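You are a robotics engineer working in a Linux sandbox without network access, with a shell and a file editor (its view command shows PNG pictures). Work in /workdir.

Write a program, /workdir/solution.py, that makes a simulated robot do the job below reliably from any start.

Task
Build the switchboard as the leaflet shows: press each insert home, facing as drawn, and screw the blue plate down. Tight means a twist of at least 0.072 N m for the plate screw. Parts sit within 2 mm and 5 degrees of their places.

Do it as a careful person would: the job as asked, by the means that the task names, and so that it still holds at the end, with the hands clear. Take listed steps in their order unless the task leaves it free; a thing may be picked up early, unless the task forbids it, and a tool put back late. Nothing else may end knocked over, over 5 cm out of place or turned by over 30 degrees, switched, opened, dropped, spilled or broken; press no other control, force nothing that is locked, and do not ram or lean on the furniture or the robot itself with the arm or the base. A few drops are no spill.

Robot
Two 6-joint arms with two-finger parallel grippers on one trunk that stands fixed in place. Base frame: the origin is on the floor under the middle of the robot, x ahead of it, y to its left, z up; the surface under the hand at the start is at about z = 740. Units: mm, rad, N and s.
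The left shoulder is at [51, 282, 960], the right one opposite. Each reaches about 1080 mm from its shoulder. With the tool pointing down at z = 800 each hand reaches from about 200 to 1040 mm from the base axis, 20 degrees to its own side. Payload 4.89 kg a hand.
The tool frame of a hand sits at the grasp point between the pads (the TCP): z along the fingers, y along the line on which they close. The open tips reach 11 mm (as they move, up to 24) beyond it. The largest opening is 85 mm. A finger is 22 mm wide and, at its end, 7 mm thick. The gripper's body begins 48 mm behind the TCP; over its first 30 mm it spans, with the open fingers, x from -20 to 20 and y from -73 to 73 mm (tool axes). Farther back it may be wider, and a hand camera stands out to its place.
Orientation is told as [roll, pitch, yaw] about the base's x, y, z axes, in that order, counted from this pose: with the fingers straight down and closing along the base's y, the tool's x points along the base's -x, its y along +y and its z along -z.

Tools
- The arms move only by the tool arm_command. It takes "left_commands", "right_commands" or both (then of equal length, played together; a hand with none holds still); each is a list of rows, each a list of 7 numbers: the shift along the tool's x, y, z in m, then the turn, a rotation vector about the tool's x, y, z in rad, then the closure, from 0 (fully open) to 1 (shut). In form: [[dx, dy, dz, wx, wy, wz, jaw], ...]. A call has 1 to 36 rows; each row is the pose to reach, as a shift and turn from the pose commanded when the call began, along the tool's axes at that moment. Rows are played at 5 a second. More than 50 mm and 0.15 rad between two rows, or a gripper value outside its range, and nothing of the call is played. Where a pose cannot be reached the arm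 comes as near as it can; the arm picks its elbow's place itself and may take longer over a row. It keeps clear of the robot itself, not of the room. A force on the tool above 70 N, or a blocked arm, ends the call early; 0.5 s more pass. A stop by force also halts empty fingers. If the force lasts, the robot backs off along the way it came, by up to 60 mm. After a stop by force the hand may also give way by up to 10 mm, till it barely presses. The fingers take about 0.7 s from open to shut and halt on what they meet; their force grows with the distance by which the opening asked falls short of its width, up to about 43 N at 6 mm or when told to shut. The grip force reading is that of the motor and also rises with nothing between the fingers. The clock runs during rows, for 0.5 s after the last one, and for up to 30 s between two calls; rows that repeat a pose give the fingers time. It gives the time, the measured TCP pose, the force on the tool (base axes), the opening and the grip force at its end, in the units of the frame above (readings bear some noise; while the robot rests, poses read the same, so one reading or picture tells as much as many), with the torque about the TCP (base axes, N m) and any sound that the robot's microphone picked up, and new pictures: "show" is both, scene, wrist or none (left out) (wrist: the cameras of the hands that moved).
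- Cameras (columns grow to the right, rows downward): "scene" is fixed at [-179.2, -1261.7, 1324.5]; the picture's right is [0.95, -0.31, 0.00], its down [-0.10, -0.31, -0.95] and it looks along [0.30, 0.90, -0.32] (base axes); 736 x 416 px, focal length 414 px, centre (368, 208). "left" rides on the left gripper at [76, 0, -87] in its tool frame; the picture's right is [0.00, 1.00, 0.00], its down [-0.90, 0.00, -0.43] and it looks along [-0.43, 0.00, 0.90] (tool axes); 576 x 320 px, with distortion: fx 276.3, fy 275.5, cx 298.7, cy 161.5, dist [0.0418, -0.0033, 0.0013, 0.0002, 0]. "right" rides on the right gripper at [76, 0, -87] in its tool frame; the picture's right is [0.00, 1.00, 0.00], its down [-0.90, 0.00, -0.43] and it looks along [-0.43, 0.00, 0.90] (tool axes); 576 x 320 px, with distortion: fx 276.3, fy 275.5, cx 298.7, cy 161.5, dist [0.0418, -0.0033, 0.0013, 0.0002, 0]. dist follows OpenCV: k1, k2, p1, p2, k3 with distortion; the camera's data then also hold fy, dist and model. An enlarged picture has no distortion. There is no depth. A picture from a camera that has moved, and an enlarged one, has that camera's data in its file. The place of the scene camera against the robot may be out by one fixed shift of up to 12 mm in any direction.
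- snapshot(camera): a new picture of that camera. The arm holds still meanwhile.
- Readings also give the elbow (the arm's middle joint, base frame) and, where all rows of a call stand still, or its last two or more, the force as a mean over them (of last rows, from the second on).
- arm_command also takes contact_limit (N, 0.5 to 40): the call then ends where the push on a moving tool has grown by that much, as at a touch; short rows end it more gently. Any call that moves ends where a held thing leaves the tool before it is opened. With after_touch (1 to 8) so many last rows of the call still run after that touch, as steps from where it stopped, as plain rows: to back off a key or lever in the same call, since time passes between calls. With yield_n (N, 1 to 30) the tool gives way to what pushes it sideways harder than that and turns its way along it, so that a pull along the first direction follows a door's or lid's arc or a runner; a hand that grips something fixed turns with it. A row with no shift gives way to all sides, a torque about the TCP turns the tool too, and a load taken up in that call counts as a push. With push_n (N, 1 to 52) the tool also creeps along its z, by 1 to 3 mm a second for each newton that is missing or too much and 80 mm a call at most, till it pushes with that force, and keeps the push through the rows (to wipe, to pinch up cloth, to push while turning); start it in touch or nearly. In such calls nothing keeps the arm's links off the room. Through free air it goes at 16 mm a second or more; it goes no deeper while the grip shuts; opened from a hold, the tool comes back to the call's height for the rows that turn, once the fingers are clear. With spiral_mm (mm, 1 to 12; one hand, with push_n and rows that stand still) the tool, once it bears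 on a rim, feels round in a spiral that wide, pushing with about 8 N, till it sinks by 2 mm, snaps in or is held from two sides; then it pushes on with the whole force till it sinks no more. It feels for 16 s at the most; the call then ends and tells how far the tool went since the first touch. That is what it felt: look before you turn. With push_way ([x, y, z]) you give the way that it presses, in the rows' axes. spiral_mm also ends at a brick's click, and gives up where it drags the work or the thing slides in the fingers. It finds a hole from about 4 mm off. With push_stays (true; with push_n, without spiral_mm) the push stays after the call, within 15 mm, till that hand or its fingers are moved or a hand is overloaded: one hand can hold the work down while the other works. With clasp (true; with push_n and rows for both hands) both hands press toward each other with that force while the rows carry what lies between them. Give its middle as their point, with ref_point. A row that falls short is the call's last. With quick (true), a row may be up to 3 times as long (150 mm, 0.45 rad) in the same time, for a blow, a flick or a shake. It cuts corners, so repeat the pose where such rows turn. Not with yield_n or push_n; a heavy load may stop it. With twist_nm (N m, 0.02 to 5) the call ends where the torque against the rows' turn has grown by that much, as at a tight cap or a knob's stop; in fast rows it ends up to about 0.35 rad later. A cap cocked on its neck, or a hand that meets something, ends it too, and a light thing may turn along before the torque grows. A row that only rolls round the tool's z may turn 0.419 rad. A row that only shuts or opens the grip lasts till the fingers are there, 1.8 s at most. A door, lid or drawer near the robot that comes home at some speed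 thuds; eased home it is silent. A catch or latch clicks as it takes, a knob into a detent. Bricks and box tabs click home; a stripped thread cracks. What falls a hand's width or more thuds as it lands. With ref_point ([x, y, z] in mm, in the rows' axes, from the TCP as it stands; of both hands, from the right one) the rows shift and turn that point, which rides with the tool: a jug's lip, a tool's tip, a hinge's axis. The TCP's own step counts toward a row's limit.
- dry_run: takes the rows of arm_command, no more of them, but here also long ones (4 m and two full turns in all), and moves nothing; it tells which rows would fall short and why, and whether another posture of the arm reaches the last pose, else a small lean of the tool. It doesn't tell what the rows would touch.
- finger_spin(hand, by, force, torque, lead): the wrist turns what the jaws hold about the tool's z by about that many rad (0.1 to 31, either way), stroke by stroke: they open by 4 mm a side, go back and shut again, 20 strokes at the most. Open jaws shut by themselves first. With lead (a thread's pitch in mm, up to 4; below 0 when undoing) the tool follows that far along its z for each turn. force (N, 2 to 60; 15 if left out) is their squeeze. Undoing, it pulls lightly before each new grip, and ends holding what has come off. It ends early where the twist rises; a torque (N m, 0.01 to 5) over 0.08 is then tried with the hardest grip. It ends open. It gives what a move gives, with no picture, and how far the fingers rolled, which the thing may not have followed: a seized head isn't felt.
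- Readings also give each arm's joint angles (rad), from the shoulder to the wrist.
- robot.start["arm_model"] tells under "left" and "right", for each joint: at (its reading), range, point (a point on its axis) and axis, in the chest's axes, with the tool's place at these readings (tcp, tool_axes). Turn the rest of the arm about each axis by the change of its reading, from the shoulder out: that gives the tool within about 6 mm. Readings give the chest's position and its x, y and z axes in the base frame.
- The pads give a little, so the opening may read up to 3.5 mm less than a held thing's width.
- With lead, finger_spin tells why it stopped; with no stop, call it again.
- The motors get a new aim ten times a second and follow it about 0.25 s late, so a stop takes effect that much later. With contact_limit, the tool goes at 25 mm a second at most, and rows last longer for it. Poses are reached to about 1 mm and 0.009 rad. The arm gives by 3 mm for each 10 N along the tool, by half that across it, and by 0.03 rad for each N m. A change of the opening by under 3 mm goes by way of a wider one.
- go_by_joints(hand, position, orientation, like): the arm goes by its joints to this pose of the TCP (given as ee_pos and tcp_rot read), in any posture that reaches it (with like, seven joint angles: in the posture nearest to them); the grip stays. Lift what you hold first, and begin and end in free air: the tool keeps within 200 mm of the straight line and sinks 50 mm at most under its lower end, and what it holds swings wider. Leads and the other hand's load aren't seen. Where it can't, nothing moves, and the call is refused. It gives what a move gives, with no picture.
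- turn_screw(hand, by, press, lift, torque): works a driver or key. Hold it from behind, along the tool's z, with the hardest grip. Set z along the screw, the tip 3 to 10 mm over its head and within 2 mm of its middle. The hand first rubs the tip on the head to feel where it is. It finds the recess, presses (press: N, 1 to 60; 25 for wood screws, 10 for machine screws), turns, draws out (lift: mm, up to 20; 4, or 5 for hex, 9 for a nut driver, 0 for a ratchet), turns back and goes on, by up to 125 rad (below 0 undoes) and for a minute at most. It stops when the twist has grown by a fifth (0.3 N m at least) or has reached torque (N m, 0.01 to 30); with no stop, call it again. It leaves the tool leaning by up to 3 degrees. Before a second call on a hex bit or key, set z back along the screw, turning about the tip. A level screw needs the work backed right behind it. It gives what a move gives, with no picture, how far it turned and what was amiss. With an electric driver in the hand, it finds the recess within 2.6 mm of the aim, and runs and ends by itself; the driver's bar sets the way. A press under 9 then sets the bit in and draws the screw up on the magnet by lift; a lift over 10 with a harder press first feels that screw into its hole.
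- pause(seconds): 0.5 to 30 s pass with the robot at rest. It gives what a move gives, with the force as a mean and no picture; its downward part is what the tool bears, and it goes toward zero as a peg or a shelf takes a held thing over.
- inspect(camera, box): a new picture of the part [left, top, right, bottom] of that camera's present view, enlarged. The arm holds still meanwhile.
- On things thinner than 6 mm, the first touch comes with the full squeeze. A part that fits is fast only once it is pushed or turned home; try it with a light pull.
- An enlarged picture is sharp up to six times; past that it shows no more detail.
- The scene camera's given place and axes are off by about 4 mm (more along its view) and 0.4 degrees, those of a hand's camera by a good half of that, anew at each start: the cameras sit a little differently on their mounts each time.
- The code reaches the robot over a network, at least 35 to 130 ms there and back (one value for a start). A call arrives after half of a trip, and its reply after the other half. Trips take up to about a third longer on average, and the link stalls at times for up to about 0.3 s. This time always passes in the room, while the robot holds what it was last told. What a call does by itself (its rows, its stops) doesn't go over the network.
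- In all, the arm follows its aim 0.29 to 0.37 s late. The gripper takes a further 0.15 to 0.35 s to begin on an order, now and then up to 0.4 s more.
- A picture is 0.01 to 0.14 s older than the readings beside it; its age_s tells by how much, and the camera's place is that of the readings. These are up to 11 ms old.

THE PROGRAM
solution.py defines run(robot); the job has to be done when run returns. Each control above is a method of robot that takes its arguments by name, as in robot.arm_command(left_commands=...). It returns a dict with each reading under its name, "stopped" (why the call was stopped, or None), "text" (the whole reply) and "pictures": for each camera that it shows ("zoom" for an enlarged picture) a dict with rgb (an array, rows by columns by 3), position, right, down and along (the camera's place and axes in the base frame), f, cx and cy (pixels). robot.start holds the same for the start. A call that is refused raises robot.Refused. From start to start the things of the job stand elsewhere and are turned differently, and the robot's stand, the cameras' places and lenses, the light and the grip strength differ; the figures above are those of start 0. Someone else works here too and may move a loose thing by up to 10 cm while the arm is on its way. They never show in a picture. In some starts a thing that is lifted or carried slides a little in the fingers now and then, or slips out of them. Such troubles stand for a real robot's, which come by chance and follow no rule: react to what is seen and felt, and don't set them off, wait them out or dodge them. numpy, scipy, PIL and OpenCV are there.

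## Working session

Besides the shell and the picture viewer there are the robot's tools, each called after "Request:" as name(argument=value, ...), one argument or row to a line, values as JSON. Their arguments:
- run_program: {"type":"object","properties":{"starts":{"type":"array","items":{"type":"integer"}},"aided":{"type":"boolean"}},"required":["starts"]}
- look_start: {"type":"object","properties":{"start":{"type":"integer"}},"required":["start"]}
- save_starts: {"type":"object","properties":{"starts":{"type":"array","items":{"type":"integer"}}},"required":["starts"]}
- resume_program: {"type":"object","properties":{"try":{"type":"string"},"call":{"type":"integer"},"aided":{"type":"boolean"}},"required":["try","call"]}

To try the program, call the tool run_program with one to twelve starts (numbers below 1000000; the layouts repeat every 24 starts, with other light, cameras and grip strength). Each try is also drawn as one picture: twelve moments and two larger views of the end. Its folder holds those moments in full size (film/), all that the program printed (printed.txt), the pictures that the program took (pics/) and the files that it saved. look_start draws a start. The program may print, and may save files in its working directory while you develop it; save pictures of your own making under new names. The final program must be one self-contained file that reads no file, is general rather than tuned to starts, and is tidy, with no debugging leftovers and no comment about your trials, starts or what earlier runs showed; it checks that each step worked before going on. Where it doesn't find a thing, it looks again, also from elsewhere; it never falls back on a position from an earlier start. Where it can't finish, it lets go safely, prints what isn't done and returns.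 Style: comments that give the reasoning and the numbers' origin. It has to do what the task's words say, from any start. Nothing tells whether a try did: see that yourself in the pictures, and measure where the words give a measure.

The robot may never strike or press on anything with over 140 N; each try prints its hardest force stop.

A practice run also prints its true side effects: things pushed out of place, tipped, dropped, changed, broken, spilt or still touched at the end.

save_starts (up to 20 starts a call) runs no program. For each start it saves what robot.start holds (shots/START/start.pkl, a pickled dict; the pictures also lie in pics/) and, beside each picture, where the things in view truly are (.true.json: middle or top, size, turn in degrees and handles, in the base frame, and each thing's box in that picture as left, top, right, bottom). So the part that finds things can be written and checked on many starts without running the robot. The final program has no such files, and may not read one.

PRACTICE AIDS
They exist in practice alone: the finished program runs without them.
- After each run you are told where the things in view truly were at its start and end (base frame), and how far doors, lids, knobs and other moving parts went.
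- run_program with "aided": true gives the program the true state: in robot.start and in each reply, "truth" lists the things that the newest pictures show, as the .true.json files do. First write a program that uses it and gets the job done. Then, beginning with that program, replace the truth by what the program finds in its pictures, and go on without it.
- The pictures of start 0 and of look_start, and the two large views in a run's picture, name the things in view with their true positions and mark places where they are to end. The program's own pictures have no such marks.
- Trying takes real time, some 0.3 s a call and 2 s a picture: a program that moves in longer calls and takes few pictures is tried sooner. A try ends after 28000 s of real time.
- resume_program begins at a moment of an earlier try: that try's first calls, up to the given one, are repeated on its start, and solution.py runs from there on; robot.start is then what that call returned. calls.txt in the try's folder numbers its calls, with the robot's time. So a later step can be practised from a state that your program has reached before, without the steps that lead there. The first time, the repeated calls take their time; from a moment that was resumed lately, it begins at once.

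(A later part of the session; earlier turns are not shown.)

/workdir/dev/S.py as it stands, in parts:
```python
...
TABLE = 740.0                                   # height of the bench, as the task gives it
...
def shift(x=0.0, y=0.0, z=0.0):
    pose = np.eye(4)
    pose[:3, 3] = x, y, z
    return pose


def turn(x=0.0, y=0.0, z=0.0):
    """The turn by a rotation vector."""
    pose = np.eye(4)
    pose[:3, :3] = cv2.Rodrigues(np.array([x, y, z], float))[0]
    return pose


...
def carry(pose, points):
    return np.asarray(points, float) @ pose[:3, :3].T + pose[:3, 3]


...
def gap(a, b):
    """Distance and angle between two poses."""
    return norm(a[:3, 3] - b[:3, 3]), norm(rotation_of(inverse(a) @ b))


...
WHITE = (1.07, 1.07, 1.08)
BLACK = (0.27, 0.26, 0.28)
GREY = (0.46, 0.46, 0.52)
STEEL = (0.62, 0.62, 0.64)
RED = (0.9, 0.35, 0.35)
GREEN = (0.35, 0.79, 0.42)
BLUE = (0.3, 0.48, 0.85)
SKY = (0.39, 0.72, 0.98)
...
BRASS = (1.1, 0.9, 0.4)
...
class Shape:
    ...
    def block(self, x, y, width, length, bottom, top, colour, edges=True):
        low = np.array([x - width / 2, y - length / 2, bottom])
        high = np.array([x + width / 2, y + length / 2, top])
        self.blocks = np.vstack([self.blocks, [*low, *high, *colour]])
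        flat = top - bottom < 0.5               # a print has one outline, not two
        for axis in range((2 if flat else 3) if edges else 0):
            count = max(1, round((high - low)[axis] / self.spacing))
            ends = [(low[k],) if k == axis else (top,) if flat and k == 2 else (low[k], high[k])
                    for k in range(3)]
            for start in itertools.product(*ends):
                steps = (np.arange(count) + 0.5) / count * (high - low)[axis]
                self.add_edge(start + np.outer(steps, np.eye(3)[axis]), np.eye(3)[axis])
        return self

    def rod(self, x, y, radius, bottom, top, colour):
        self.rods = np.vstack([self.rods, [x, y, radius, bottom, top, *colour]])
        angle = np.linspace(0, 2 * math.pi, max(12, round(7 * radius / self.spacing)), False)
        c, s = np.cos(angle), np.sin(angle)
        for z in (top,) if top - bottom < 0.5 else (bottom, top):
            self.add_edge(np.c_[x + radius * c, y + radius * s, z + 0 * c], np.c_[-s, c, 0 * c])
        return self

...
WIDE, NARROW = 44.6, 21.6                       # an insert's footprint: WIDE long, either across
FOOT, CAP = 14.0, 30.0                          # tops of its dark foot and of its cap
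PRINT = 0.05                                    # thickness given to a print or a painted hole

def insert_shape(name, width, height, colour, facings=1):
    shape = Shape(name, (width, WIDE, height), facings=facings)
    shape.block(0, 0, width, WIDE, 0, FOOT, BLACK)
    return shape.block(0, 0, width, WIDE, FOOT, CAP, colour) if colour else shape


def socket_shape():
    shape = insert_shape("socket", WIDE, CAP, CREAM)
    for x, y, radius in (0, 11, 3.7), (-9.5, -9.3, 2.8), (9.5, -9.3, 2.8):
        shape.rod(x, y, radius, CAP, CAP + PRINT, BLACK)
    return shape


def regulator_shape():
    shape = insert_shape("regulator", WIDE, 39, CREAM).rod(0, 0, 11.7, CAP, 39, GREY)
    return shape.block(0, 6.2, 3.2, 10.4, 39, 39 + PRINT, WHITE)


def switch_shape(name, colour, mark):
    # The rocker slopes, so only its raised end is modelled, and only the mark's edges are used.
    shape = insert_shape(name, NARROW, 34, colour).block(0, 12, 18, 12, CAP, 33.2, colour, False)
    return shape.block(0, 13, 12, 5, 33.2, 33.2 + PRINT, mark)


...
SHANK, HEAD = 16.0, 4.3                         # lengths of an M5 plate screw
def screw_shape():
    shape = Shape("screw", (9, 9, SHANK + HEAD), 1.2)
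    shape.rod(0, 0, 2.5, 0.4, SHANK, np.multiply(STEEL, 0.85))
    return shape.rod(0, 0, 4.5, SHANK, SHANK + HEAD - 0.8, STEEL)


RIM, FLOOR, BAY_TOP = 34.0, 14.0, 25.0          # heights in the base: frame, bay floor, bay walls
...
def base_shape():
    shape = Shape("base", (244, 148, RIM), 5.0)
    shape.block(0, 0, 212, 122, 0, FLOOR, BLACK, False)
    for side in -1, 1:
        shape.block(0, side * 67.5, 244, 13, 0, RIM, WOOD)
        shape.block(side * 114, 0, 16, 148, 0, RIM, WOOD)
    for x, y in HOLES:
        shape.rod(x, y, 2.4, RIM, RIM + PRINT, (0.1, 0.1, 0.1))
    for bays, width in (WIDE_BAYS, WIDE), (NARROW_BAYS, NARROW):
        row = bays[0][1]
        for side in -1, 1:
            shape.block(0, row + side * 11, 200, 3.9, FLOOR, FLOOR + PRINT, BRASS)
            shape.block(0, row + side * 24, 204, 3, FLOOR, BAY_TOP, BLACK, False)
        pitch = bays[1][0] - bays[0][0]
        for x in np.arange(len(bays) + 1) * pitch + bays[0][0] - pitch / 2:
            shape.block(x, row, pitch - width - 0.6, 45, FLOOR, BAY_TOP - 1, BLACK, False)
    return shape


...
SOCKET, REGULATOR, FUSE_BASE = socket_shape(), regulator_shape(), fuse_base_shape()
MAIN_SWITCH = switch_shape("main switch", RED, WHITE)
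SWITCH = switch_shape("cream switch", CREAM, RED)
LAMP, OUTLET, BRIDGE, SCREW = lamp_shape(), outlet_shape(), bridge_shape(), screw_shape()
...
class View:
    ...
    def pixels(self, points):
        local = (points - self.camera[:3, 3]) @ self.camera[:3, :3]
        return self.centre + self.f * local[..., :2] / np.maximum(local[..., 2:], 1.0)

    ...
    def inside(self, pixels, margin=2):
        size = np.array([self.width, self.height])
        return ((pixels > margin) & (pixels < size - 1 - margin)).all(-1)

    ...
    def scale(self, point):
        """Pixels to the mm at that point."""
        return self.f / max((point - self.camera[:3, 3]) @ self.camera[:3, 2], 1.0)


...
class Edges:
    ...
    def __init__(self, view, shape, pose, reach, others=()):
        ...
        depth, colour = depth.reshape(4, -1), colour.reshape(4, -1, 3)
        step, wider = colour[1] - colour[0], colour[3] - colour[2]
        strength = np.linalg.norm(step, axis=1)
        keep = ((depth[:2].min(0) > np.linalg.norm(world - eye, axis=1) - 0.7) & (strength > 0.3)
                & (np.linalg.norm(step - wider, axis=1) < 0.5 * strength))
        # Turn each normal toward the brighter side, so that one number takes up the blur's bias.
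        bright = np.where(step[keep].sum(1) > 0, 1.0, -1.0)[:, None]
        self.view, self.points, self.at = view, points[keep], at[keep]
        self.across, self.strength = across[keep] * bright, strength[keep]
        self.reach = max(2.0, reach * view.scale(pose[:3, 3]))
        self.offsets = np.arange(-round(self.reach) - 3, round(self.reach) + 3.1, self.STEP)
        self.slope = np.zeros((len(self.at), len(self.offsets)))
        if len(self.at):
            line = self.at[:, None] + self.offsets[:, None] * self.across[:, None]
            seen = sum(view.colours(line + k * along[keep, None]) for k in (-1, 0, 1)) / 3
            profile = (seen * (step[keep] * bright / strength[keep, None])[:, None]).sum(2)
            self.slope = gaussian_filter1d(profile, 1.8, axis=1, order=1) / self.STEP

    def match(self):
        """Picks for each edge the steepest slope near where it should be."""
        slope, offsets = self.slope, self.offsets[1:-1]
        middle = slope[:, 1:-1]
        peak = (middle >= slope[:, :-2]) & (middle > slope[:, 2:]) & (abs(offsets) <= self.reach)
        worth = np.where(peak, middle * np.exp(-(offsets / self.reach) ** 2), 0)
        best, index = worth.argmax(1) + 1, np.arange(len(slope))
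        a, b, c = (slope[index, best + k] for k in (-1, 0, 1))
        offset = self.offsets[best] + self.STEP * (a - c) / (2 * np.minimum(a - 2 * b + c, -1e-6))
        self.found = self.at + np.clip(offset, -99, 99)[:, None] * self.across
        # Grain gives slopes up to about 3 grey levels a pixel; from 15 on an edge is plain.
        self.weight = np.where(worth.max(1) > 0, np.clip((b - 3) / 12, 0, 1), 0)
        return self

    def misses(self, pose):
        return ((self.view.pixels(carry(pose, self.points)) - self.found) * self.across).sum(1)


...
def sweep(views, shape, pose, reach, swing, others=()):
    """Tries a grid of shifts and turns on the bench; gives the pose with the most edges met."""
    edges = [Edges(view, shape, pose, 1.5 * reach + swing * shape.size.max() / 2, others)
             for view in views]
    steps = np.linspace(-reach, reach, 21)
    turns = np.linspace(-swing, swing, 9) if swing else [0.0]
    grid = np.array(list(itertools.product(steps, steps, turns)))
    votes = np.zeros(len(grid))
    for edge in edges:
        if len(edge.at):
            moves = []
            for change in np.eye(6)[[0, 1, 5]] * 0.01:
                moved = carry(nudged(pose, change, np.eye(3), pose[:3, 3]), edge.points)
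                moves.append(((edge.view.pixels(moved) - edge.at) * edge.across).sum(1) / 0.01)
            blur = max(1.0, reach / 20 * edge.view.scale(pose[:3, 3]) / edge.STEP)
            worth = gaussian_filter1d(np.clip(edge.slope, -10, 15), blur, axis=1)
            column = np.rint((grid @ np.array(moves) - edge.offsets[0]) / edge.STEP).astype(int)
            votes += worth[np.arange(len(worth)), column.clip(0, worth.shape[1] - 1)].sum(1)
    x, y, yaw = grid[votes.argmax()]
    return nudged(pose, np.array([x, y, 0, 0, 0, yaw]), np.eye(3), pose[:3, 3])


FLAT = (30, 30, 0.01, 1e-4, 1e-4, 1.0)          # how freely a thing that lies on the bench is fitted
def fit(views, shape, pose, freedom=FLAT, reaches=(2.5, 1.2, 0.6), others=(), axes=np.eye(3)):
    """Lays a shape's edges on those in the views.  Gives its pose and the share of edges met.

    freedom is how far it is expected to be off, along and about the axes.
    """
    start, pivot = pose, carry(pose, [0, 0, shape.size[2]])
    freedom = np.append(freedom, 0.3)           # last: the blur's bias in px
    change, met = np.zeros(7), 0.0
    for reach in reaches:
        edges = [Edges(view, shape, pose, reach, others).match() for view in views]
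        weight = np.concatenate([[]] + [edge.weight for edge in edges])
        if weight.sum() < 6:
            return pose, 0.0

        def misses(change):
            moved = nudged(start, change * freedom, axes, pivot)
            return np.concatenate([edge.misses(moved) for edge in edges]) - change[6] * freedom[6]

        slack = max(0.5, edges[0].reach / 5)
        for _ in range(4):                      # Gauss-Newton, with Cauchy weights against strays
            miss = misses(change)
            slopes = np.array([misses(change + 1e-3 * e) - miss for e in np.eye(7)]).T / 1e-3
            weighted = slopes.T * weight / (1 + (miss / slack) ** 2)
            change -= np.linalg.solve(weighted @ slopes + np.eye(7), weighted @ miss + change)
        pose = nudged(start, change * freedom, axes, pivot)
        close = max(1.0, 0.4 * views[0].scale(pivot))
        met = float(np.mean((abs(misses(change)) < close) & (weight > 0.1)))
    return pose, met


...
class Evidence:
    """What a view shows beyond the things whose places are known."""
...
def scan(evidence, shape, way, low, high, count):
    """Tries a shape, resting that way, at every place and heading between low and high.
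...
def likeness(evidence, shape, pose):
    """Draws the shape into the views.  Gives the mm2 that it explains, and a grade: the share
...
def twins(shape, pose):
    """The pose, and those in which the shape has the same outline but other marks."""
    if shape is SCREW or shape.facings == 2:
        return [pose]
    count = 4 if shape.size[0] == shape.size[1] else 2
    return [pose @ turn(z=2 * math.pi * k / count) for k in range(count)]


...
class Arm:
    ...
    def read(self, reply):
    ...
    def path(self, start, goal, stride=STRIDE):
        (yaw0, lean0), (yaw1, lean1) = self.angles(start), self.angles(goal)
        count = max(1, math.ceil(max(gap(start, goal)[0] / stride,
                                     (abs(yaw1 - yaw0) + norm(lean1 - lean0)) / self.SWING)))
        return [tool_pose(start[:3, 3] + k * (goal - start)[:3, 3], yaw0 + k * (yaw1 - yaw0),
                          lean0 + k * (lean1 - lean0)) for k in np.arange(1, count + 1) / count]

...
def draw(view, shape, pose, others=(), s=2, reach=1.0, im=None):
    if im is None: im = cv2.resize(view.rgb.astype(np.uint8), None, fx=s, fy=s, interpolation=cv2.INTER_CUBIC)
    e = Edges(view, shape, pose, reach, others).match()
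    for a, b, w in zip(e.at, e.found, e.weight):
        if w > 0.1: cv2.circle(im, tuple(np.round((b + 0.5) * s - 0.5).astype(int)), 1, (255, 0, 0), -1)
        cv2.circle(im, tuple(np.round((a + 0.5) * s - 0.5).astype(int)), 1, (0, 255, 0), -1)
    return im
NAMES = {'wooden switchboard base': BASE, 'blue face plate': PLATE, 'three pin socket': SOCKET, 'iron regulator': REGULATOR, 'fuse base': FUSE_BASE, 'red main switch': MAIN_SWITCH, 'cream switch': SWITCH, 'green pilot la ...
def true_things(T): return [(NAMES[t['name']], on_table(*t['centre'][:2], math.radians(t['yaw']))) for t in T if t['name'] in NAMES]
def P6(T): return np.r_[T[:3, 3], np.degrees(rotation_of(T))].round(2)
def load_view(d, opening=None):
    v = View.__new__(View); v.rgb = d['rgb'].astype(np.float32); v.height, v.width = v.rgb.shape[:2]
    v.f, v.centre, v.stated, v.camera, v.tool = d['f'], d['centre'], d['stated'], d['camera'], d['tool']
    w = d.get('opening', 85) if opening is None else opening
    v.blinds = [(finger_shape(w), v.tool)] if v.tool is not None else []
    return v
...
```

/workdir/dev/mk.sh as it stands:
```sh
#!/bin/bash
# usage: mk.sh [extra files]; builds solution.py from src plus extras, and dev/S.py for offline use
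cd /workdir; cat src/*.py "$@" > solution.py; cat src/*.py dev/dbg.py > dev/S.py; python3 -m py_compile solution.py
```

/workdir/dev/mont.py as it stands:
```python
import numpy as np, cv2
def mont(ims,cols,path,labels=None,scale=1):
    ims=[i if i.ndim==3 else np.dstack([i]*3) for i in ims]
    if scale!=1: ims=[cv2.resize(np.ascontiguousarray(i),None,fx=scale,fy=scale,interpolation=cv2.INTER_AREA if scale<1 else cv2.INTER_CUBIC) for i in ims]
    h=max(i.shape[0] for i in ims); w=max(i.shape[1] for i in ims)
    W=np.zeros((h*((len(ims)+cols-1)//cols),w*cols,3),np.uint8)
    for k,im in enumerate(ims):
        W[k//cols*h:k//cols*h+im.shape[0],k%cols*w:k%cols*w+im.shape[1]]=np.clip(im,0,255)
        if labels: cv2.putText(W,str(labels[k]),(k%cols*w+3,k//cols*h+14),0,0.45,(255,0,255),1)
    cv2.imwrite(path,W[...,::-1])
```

View /workdir/v/a.png

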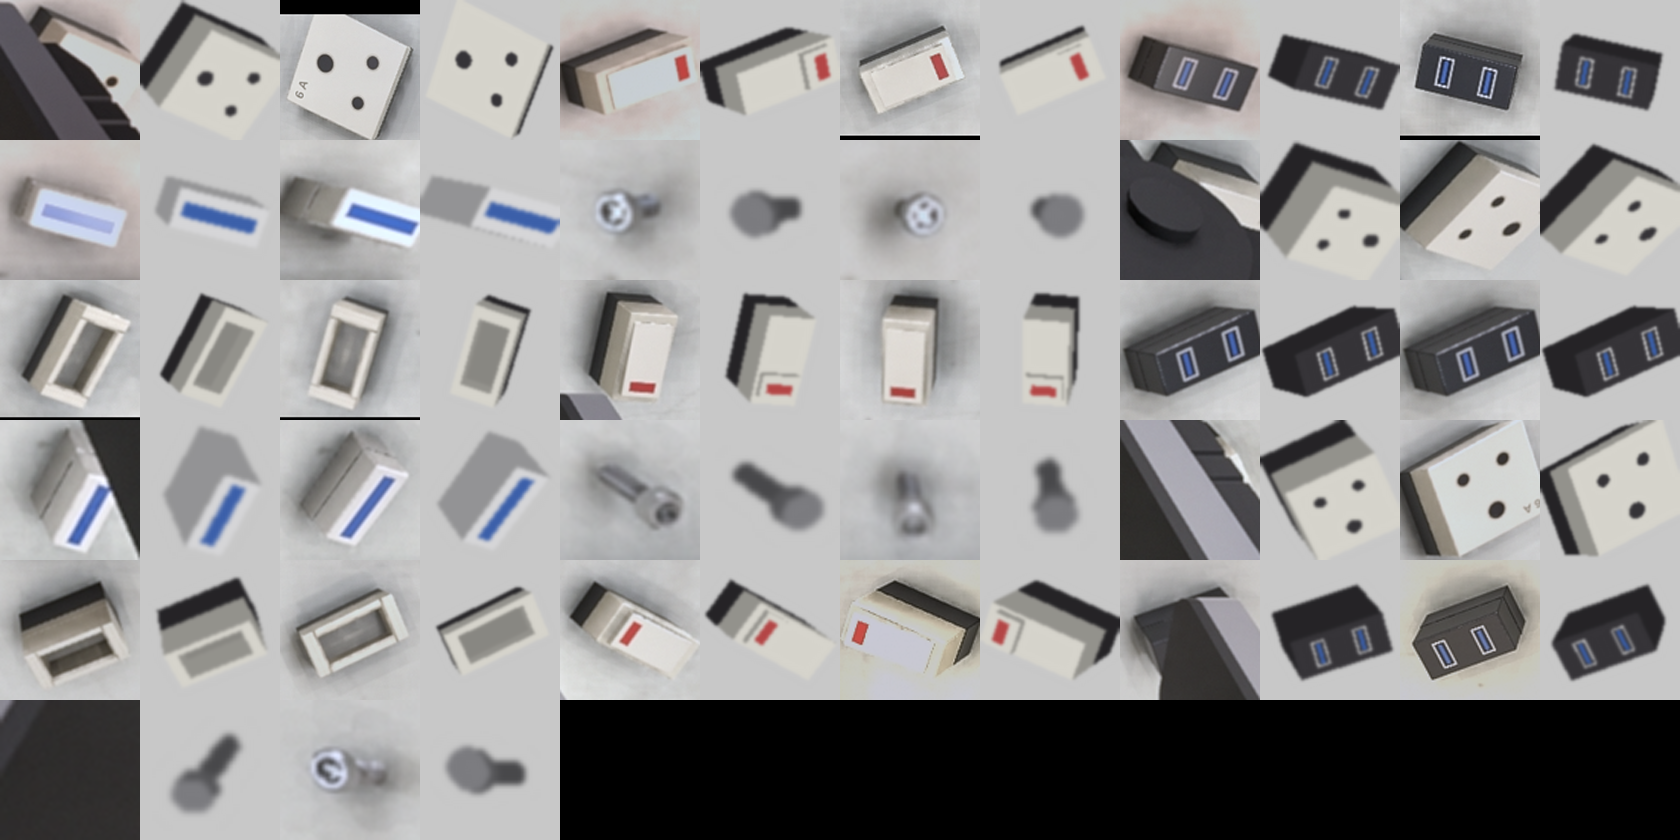

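```bash
cd /workdir && cat > dev/t10.py <<'E'
import sys; sys.path.insert(0,'dev')
from S import *
from mont import mont
SH={s.name:s for s in NAMES.values()}
ims=[];lab=[];seen=collections.Counter()
for s in 0,6,14,19,20,21:
    L=pickle.load(open('runs/019_start%s/log.pkl'%s,'rb')); C=[d for n,d in L if n=='close']
    for a,b in zip(C,C[1:]):
        if a['shape']!=b['shape']: continue
        sh=SH[a['shape']]; seen[sh]+=1
        if seen[sh]>(2 if sh in(SWITCH,SCREW) else 1): continue
        vs=[load_view(a),load_view(b)]; p=sweep(vs,sh,a['pose'],3,0.05); p,m=fit(vs,sh,p,(30,30,2,1e-4,1e-4,1 if sh is not SCREW else 1e-4)); print(s,sh.name,P6(p),m)
        z={SWITCH:33.2,MAIN_SWITCH:33.2,LAMP:31.6,REGULATOR:39,BRIDGE:24,SCREW:20.3}.get(sh,30); R=8 if sh is SCREW else 26; k=130/R
        for v in vs:
            g=np.mgrid[-R:R:1/k,-R:R:1/k][::-1].transpose(1,2,0)*[1,-1]; P=carry(p,np.dstack([g,np.full(g.shape[:2],z)]))
            im=cv2.remap(v.rgb/np.percentile(v.rgb,75,axis=(0,1))*200,v.pixels(P).astype(np.float32),None,cv2.INTER_LINEAR)
            for t in np.arange(-25,26,5 if R>10 else 2.5):
                if abs(t)<R: im[int((t+R)*k),::4]=(255,0,255) if t else (0,255,0); im[::4,int((t+R)*k)]=(255,0,255) if t else (0,255,0)
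            ims.append(im); lab.append(sh.name)
mont(ims,6,'v/a.png',lab)
E
python3 dev/t10.py
```

```text
0 charging outlet [640.54  43.93 739.1    0.    -0.   -14.39] 0.9587155963302753
0 socket [ 746.47  272.98  739.66    0.     -0.   -133.39] 0.804
0 pilot lamp [827.32 180.92 738.39  -0.    -0.   -29.77] 0.8743718592964824
0 cream switch [639.62 122.75 739.77   0.     0.    22.98] 0.7170542635658915
0 fuse bridge [639.96 -51.96 739.92  -0.     0.   -15.27] 0.3888888888888889
6 cream switch [718.88  72.55 742.43  -0.     0.   173.3 ] 0.7058823529411765
6 main switch [732.6  225.76 741.94   0.    -0.    24.29] 0.7625418060200669
6 screw [ 568.59 -102.22  738.59   -0.      0.      3.14] 0.5897435897435898
14 screw [ 628.46 -109.09  737.63   -0.      0.   -138.86] 0.47435897435897434
19 regulator [528.31 387.39 740.53   0.    -0.   170.81] 0.7909319899244333
19 fuse base [ 716.29   83.24  739.84    0.      0.   -153.79] 0.8893280632411067
```

View /workdir/v/a.png

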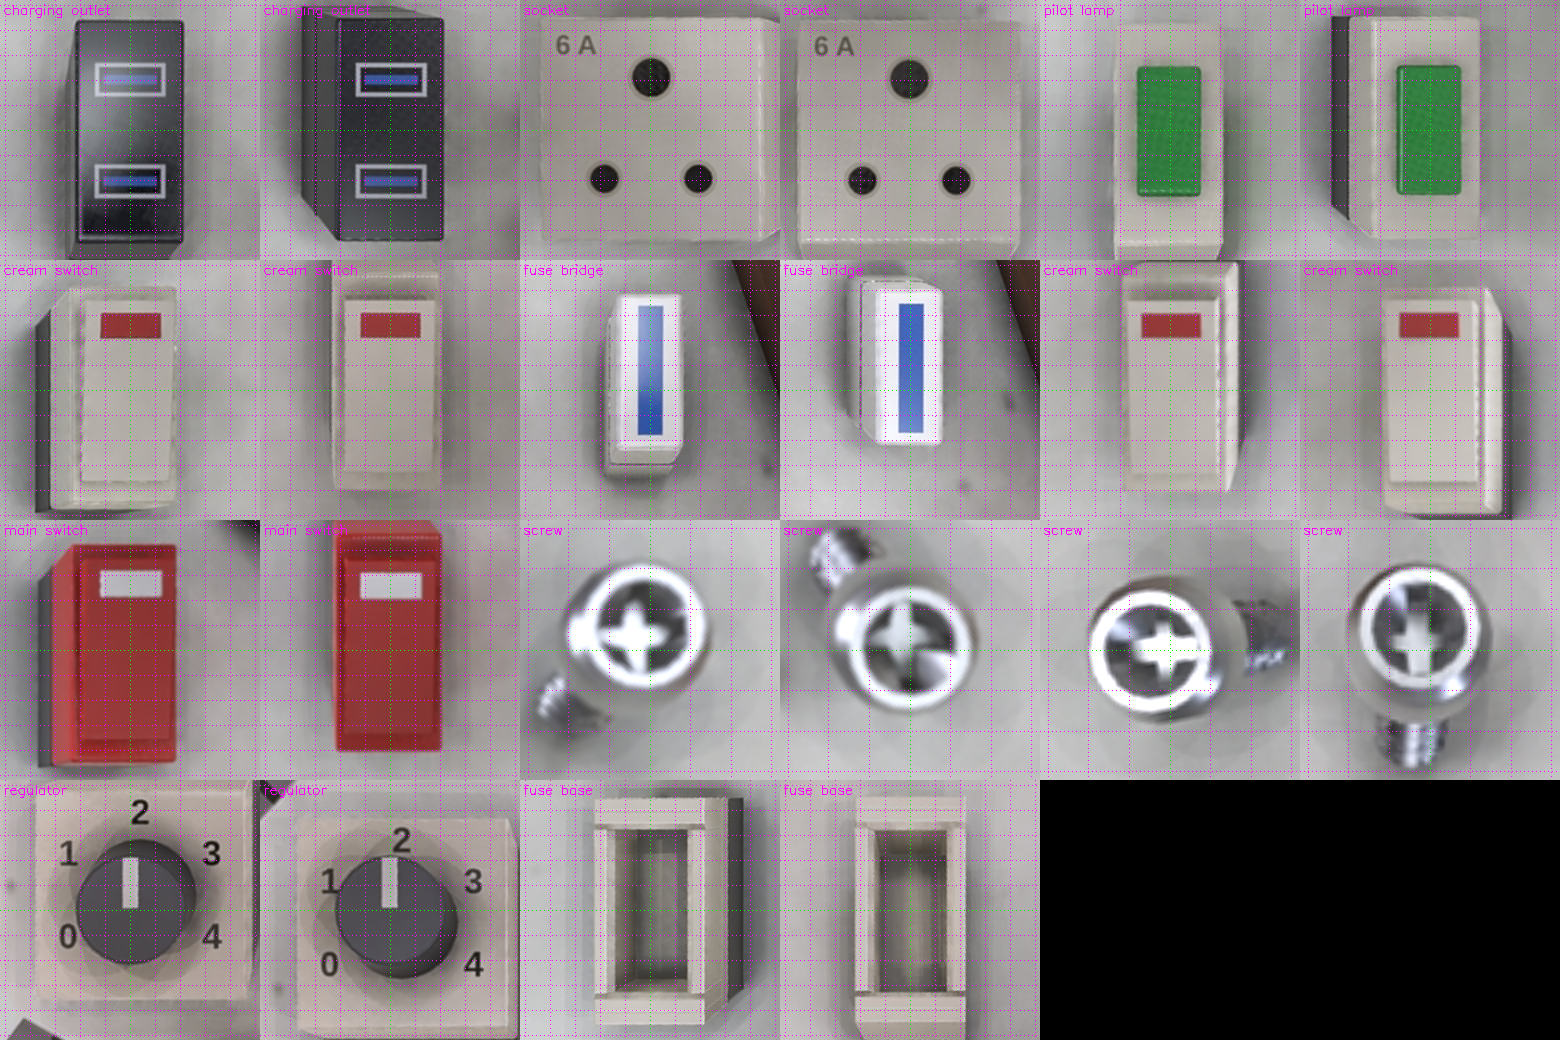

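```bash
cd /workdir && grep -h -A1 "part fuse bridge" runs/013*/out.txt | cut -c1-200; cat > dev/t11.py <<'E'
import sys; sys.path.insert(0,'dev')
from S import *
from mont import mont
ims=[]
for r in '013_start25','013_start49','013_start73':
    for n,d in pickle.load(open('runs/%s/log.pkl'%r,'rb')):
        if d.get('shape')=='fuse bridge' and n in('pre','at','inhand','done'):
            v=load_view(d); ims.append(cv2.resize(draw(v,BRIDGE,d['pose']),None,fx=.6,fy=.6,interpolation=cv2.INTER_AREA)[:420,:520])
mont(ims[:8],4,'v/a.png')
E
python3 dev/t11.py
```

```text
part fuse bridge [854.74 162.13 741.22  -0.    -0.   150.12] 0.7945205479452054
  servo (0.59, -1) 31.8   held seen [  -0.81   -0.02   41.75   -0.54   -0.14 -179.92] 0.5657894736842105
--
part fuse bridge [853.78 162.46 738.44  -0.     0.   150.27] 0.410958904109589
  servo (0.45, -4) 31.9   held seen [  -0.93   -0.14   41.05   -0.15   -0.22 -178.08] 0.12658227848101267
```

View /workdir/v/a.png

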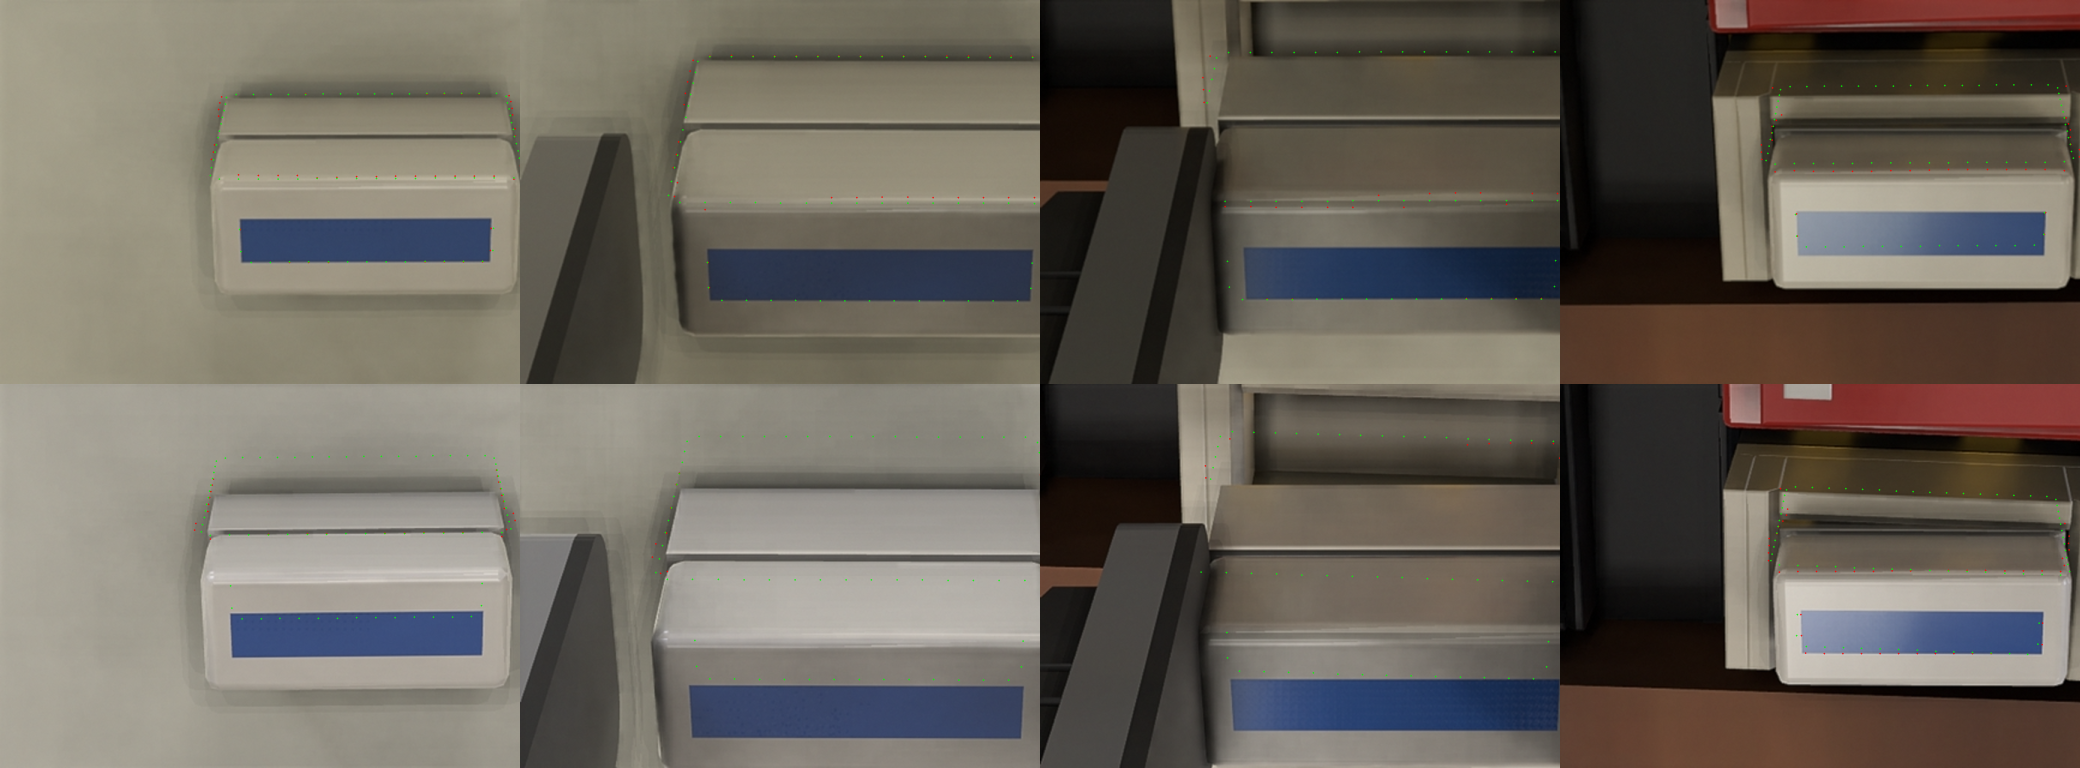

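```bash
cd /workdir && python3 - <<'E'
p='src/20_shapes.py'; s=open(p).read()
s=s.replace('PRINT = 0.05  ','PRINT = 0.002 ')
s=s.replace('count = max(1, round((high - low)[axis] / self.spacing))','count = max(4 if flat else 1, round((high - low)[axis] / self.spacing))')
s=s.replace('(0, 11, 3.7), (-9.5, -9.3, 2.8), (9.5, -9.3, 2.8)','(0, 10.8, 3.8), (-9.4, -9.5, 2.85), (9.4, -9.5, 2.85)').replace('shape.rod(x, y, radius, CAP, CAP + PRINT, BLACK)','shape.rod(x, y, radius, CAP, CAP + PRINT, HOLE)')
s=s.replace('GREY = (','HOLE = (0.2, 0.19, 0.19)\nGREY = (').replace('(0.1, 0.1, 0.1))','HOLE)')
s=s.replace('rod(0, 0, 11.7, CAP, 39, GREY)','rod(0, 0, 11.2, CAP, 39, GREY)').replace('block(0, 6.2, 3.2, 10.4, 39','block(0, 5.6, 3.0, 10.0, 39')
s=s.replace('BLUE = (0.3, 0.48, 0.85)','BLUE = (0.42, 0.52, 0.88)')
s=s.replace('''    shape.rod(0, 0, 2.5, 0.4, SHANK, np.multiply(STEEL, 0.85))
    return shape.rod(0, 0, 4.5, SHANK, SHANK + HEAD - 0.8, STEEL)''','''    shape.rod(0, 0, 2.5, 0.4, SHANK, STEEL).rod(0, 0, 4.5, SHANK, SHANK + HEAD - 0.8, CHROME)
    shape.rod(0, 0, 3.7, SHANK + HEAD - 0.4, SHANK + HEAD, WHITE)
    return shape.rod(0, 0, 2.85, SHANK + HEAD, SHANK + HEAD + PRINT, STEEL)''')
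s=s.replace('STEEL = (0.62, 0.62, 0.64)','STEEL = (0.55, 0.55, 0.57)\nCHROME = (0.85, 0.85, 0.87)')
s=s.replace('''    shape = insert_shape(name, NARROW, 34, colour).block(0, 12, 18, 12, CAP, 33.2, colour, False)
''','''    shape = insert_shape(name, NARROW, 34, colour)
    shape.block(0, 12, 18, 12, 33, 33.2, colour, False)
''').replace("so only its raised end is modelled, and only the mark's edges are used.","so only the top of its raised end is modelled, for the mark.")
open(p,'w').write(s)
p='src/30_vision.py'; s=open(p).read()
s=s.replace('''        self.across, self.strength = across[keep] * bright, strength[keep]
''','''        self.across = across[keep] * bright
        # A step that only comes from shading may vanish in other light, so it counts for less.
        self.trust = np.minimum(strength[keep], 1.0) ** 2
''')
s=s.replace("np.clip((b - 3) / 12, 0, 1), 0)","np.clip((b - 3) / 12, 0, 1), 0) * self.trust")
s=s.replace("worth = gaussian_filter1d(np.clip(edge.slope, -10, 15), blur, axis=1)","worth = gaussian_filter1d(edge.slope.clip(-10, 25), blur, axis=1) * edge.trust[:, None]")
s=s.replace("        met = float(np.mean((abs(misses(change)) < close) & (weight > 0.1)))","""        trust = np.concatenate([edge.trust for edge in edges])
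        met = np.average((abs(misses(change)) < close) & (weight > 0.1 * trust), weights=trust)""")
s=s.replace("if weight.sum() < 6:","if weight.sum() < 2:")
open(p,'w').write(s)
E
dev/mk.sh; cat > dev/t12.py <<'E'
import sys; sys.path.insert(0,'dev')
from S import *
from mont import mont
SH={s.name:s for s in NAMES.values()}
rng=np.random.default_rng(0); res=collections.defaultdict(list)
for s in 0,6,14,19,20,21:
    L=pickle.load(open('runs/019_start%s/log.pkl'%s,'rb')); C=[d for n,d in L if n=='close']
    for a,b in zip(C,C[1:]):
        if a['shape']!=b['shape']: continue
        sh=SH[a['shape']]; vs=[load_view(a),load_view(b)]; fr=(30,30,2,1e-4,1e-4,1 if sh is not SCREW else 1e-4)
        p=sweep(vs,sh,a['pose'],4,0.05*(sh is not SCREW)); p,m=fit(vs,sh,p,fr); out=[]
        for v in vs:
            q=shift(*rng.uniform(-3,3,2))@p@turn(z=rng.uniform(-.1,.1)*(sh is not SCREW)); q=sweep([v],sh,q,5,0.12*(sh is not SCREW)); q,m1=fit([v],sh,q,(30,30,.01)+fr[3:]); out.append((*(q-p)[:2,3],math.degrees(gap(p,q)[1]),m1))
        ev=[Evidence(v,[]) for v in vs]
        print(s,sh.name[:8],(p-a['pose'])[:3,3],round(m,2),np.array(out).ravel(),np.array(likeness(ev,sh,p)))
E
python3 dev/t12.py
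```

```text
0 charging [-0.46  0.95 -0.84] 0.96 [-0.12 -0.04  0.06  0.98  0.11  0.04  0.09  0.99] [922.35   0.26]
0 socket [-0.46  1.01 -0.64] 0.93 [-0.15  0.13  0.08  0.91  0.13  0.09  0.08  0.89] [33.77  0.07]
0 pilot la [ 0.06  0.9  -0.9 ] 0.93 [-0.11  0.03  0.07  0.94  0.14  0.19  0.02  0.96] [612.07   0.47]
0 cream sw [-0.38  0.75 -0.23] 0.85 [ 0.08 -0.1   0.01  0.86 -0.15  0.    0.24  0.91] [62.96  0.17]
0 fuse bri [ 0.25  1.1  -0.58] 0.8 [-0.11 -0.05  0.18  0.76  0.11  0.02  0.18  0.82] [161.23   0.5 ]
6 cream sw [-1.1   0.55  2.41] 0.83 [-0.41 -0.01  0.14  0.92  0.08  0.02  0.06  0.91] [-3.22 -0.01]
6 main swi [-0.4   0.88  1.66] 0.8 [-0.12  0.11  0.09  0.85  0.11 -0.1   0.09  0.75] [1901.64    0.26]
6 pilot la [-0.32  0.48  2.24] 0.88 [-0.07  0.07  0.01  0.88  0.06 -0.01  0.04  0.94] [555.58   0.42]
6 socket [-0.76  0.79  1.02] 0.88 [-0.28  0.04  0.    0.84  0.02  0.03  0.01  0.92] [-31.52  -0.06]
6 screw [-0.33  0.61  0.83] 0.81 [-0.08 -0.01  0.    0.86  0.35 -0.04  0.    0.69] [-0.3  -0.01]
14 socket [-0.74 -0.67  0.37] 0.98 [ 0.21 -0.12  0.01  0.93 -0.02  0.08  0.01  0.99] [4.39 0.01]
14 main swi [-0.41 -0.62 -0.24] 0.96 [-0.11 -0.07  0.04  0.94  0.04  0.02  0.06  1.  ] [1855.02    0.45]
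14 cream sw [-1.32 -0.69  0.1 ] 0.91 [-0.05 -0.03  0.03  0.91  0.04  0.03  0.02  0.91] [-75.69  -0.16]
14 fuse bri [-0.27 -1.09 -0.16] 0.8 [-0.11  0.04  0.18  0.8   0.14 -0.07  0.1   0.82] [134.22   0.53]
14 screw [-1.17 -0.92  0.06] 0.74 [-0.11 -0.03  0.    0.81  0.49 -0.03  0.    0.82] [2.56 0.05]
19 screw [-0.86 -0.17  0.88] 0.76 [3.8  5.16 0.   0.44 1.2  2.92 0.   0.5 ] [0.93 0.02]
19 cream sw [-0.33  0.03  0.29] 0.84 [-0.05 -0.02  0.07  0.85  0.11  0.2   0.02  0.9 ] [47.77  0.12]
19 socket [-0.95  0.09  1.01] 0.9 [-0.08  0.12  0.07  0.98  0.27  0.08  0.08  0.88] [-20.32  -0.03]
19 regulato [-0.69 -0.59  0.29] 0.86 [-0.1   0.03  0.    0.83  0.1  -0.01  0.    0.91] [300.42   0.31]
19 fuse bas [-0.76  0.23  0.31] 0.95 [-0.03  0.06  0.    0.99  0.01  0.03  0.02  0.86] [272.81   0.39]
20 cream sw [-0.76 -0.81  2.56] 0.81 [ 0.54 -0.29  0.08  0.92 -0.02 -0.02  0.08  0.91] [58.05  0.15]
20 main swi [-0.84 -0.37  2.5 ] 0.89 [-0.01  0.03  0.08  0.84 -0.04 -0.03  0.12  0.98] [1837.83    0.41]
20 screw [-0.84 -0.47  0.49] 0.62 [-0.24  0.    0.    0.67  0.31 -0.05  0.    0.59] [-3.07 -0.1 ]
20 charging [-0.77 -0.34  1.79] 0.92 [-0.   -0.02  0.02  0.9  -0.01  0.02  0.02  0.94] [1459.01    0.27]
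21 main swi [-0.42  1.45  0.83] 0.89 [-0.19  0.16  0.17  0.9   0.18 -0.07  0.39  0.96] [1801.73    0.39]
21 cream sw [-0.03  0.66  0.76] 0.85 [-0.42  0.15  0.01  0.9   0.05  0.01  0.03  0.93] [46.48  0.1 ]
21 screw [0.06 0.89 0.36] 0.74 [-0.14 -0.02  0.    0.71  0.33  0.02  0.    0.74] [-1.95 -0.04]
21 socket [0.21 1.01 0.71] 0.83 [-0.02  0.    0.02  0.84  0.09  0.04  0.03  0.85] [29.91  0.06]
21 pilot la [-0.73  1.2   1.28] 0.86 [-0.14 -0.02  0.03  0.79  0.1   0.02  0.02  0.88] [429.23   0.32]
```

```bash
cd /workdir && python3 - <<'E'
p='src/30_vision.py'; s=open(p).read()
old=s[s.index("        close = max(1.0, 0.4"):]
new='''    if not len(edges):
        return pose, 0.0
    trust, points = (np.concatenate([getattr(edge, name) for edge in edges])
                     for name in ("trust", "points"))
    close = np.concatenate([np.full(len(edge.at), max(1.0, 0.4 * edge.view.scale(pivot)))
                            for edge in edges])
    met = (abs(misses(change)) < close) & (weight > 0.15 * trust)
    marks = (abs(points[:, :2]) < shape.size[:2] / 2 - 1.2).all(1)
    return pose, min((trust[part] @ met[part] + 1) / (trust[part].sum() + 2)
                     for part in (marks, ~marks))
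'''
s=s.replace(old,new.replace("    if not len(edges):\n        return pose, 0.0\n","")).replace("change, met = np.zeros(7), 0.0","change = np.zeros(7)")
s=s.replace('''Gives its pose and the share of edges met.

    freedom is how far it is expected to be off, along and about the axes.''','''Gives its pose and a grade.

    freedom is how far it is expected to be off, along and about the axes.  The grade is the
    share of edges met, of its outline or of its marks, whichever is less.''')
open(p,'w').write(s)
p='src/20_shapes.py'; s=open(p).read()
s=s.replace('''            shape.block(0, row + side * 11, 200, 3.9, FLOOR, FLOOR + PRINT, BRASS)
''','''            for x, _ in bays:
                shape.block(x, row + side * 11, width, 3.9, FLOOR, FLOOR + PRINT, BRASS)
''')
open(p,'w').write(s)
E
cat >> dev/dbg.py <<'E'
def truth_all(s,L=()):
    import json; T={}
    for c in 'left','right','scene':
        for t in json.load(open('/workdir/shots/%d/pics/000_%s.true.json'%(s%24,c)))['things']: T[t['name'],tuple(t['centre'])]=t
    for n,d in L:
        if n=='survey':
            for t in d['truth']: T[t['name'],tuple(t['centre'])]=t
    return true_things(T.values())
E
dev/mk.sh; cat > dev/t8.py <<'E'
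import sys; sys.path.insert(0,'dev')
from S import *
from mont import mont
for s in map(int,sys.argv[2:]):
    L=pickle.load(open('runs/019_start%s/log.pkl'%s,'rb')); T=truth_all(s,L); print(s,len(T))
    base=T[0][1]; t0=time.time()
    ev=[Evidence(load_view(d),T[:2]) for n,d in L if n==sys.argv[1]]; print('ev',time.time()-t0)
    for sh in SOCKET,REGULATOR,FUSE_BASE,MAIN_SWITCH,SWITCH,LAMP,OUTLET,BRIDGE,SCREW:
        t0=time.time(); n=4 if sh is SCREW else sum(t[0] is sh for t in T)
        P=scan(ev,sh,shift(z=TABLE),base[:2,3]-[280,330],base[:2,3]+[380,540],n+5); t1=time.time(); out=[]
        for p in P:
            vs=[e.view for e in ev if e.view.inside(e.view.pixels(p[:3,3]))]
            p,q=max([fit(vs,sh,x,FLAT if sh is not SCREW else (9,9,.01,1e-4,1e-4,1e-4),(4,2,1)) for x in twins(sh,p)],key=lambda r:r[1])
            t=min(T,key=lambda t:gap(t[1],p)[0]); d,a=gap(t[1],p)
            out.append((q,'%s%.2f%s'%('*' if t[0] is sh and d<10 else '',q,'(%.0f,%.0f)'%(d,math.degrees(a)) if t[0] is sh and d<10 else '['+t[0].name[:4]+']' if d<25 else '')))
        print(sh.name[:8],round(t1-t0,1),round(time.time()-t1,1),' '.join(o[1] for o in out))
E
export OMP_NUM_THREADS=1; python3 dev/t8.py whole 0 20 19 > /tmp/o1 & python3 dev/t8.py survey 0 20 >/tmp/o2; wait; cat /tmp/o1 /tmp/o2
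```

```text
0 16
ev 2.809147834777832
socket 2.8 3.2 *0.97(0,0) *0.92(0,0) *0.80(1,1) 0.27[regu] 0.11
regulato 2.7 2.6 *0.93(0,0) 0.18 0.10 0.27 0.08 0.24[char]
fuse bas 2.2 0.9 *0.76(1,180) 0.05[char] 0.02[main] 0.20 0.57 0.13
main swi 3.3 1.2 *0.89(1,0) 0.05 0.02 0.05 0.13 0.11
cream sw 3.1 1.5 0.02[main] 0.24[sock] *0.93(1,1) 0.03[main] *0.91(2,0) *0.78(1,1) 0.13 0.38[fuse]
pilot la 2.2 0.3 *0.89(1,179) 0.01[main] 0.20
charging 2.1 0.4 0.07 *0.67(1,180) 0.10 0.14 0.56[main] 0.00
fuse bri 3.9 0.6 0.15 0.34 0.18 0.12 0.20 0.14
screw 7.2 0.2 0.28 0.19 0.25 0.24 0.21
20 16
ev 2.2150838375091553
socket 3.5 2.3 *0.61(0,0) *0.78(1,1) *0.60(1,0)
regulato 3.0 1.4 *0.77(1,0) 0.14 0.15[char]
fuse bas 2.2 0.4 0.11[main] 0.22[char] *0.88(0,180) 0.14
main swi 2.9 1.2 *0.73(1,0) 0.05 0.07 0.03 0.07 0.02
cream sw 2.8 1.1 0.11[main] *0.73(1,1) *0.66(1,1) 0.09[sock] 0.58[pilo]
pilot la 2.4 0.2 *0.89(1,1) 0.09[main]
charging 2.0 0.4 *0.67(2,180) 0.20 0.29[main] 0.08 0.06
fuse bri 4.8 0.1 *0.72(1,1)
screw 8.0 0.2 0.24 0.36 0.25 0.29 0.23
19 18
ev 2.361799478530884
socket 2.8 0.0 0.00
regulato 2.6 2.5 0.20 *0.85(1,0) 0.17 0.12 0.15 0.12
fuse bas 2.0 0.7 0.28[char] 0.08 *0.83(1,179) 0.18 0.14 0.00
main swi 2.5 1.2 *0.85(1,0) 0.02 0.05 0.05 0.13 0.16[main]
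cream sw 2.7 1.7 0.03[main] *0.91(1,0) *0.88(1,0) *0.80(1,0) 0.02[main] 0.50[pilo] 0.46[char] 0.13[main]
pilot la 2.0 0.1 *0.96(1,180)
charging 1.7 0.0 0.00 0.00 0.00 0.00 0.00 0.00
fuse bri 4.0 0.2 0.31 *0.68(1,0) 0.22 0.12
screw 6.0 0.2 0.35 0.30 0.43 0.28
0 16
ev 10.663514375686646
socket 3.1 3.0 *0.91(1,0) *0.58(1,0) *0.55(1,0) 0.17[regu]
regulato 4.0 2.6 *0.64(1,0) 0.06 0.05 0.19 0.04 0.17[char]
fuse bas 2.4 0.8 *0.48(0,180) 0.07[char] 0.03[main] 0.06 0.27 0.08
main swi 2.9 1.0 *0.62(2,0) 0.04 0.02 0.04 0.08 0.07
cream sw 3.6 1.7 0.21[main] 0.18[sock] *0.76(2,0) *0.66(1,0) *0.66(2,0) 0.17[fuse] 0.23[main] 0.07
pilot la 2.9 0.3 *0.71(1,180) 0.01[main]
charging 2.5 0.4 *0.50(1,180) 0.16 0.09 0.10 0.07 0.12
fuse bri 4.9 0.5 0.13 0.08 *0.45(1,180) 0.17 0.13 0.18
screw 8.7 0.4 0.20 0.08 0.08 0.17 0.15
20 16
ev 9.555663585662842
socket 3.5 2.6 *0.48(1,0) *0.36(1,0) *0.39(0,0)
regulato 3.8 1.7 *0.42(1,0) 0.08 0.13[char] 0.10
fuse bas 2.7 0.7 0.06[main] *0.70(0,180) 0.08 0.11[char] 0.06 0.08
main swi 4.3 0.9 *0.36(1,1) 0.04 0.04 0.03 0.04
cream sw 3.2 1.6 *0.39(1,0) 0.02[main] *0.32(1,0) 0.07[sock] 0.02[sock] 0.21[pilo] 0.02[sock] *0.53(1,1)
pilot la 3.1 0.2 *0.68(1,0) 0.01[main]
charging 2.4 0.5 0.10 *0.62(2,179) 0.00 0.31[main] 0.06 0.07
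fuse bri 5.1 0.2 *0.43(1,0)
screw 8.0 0.6 0.09 0.17 0.10 0.08 0.16 0.15
```

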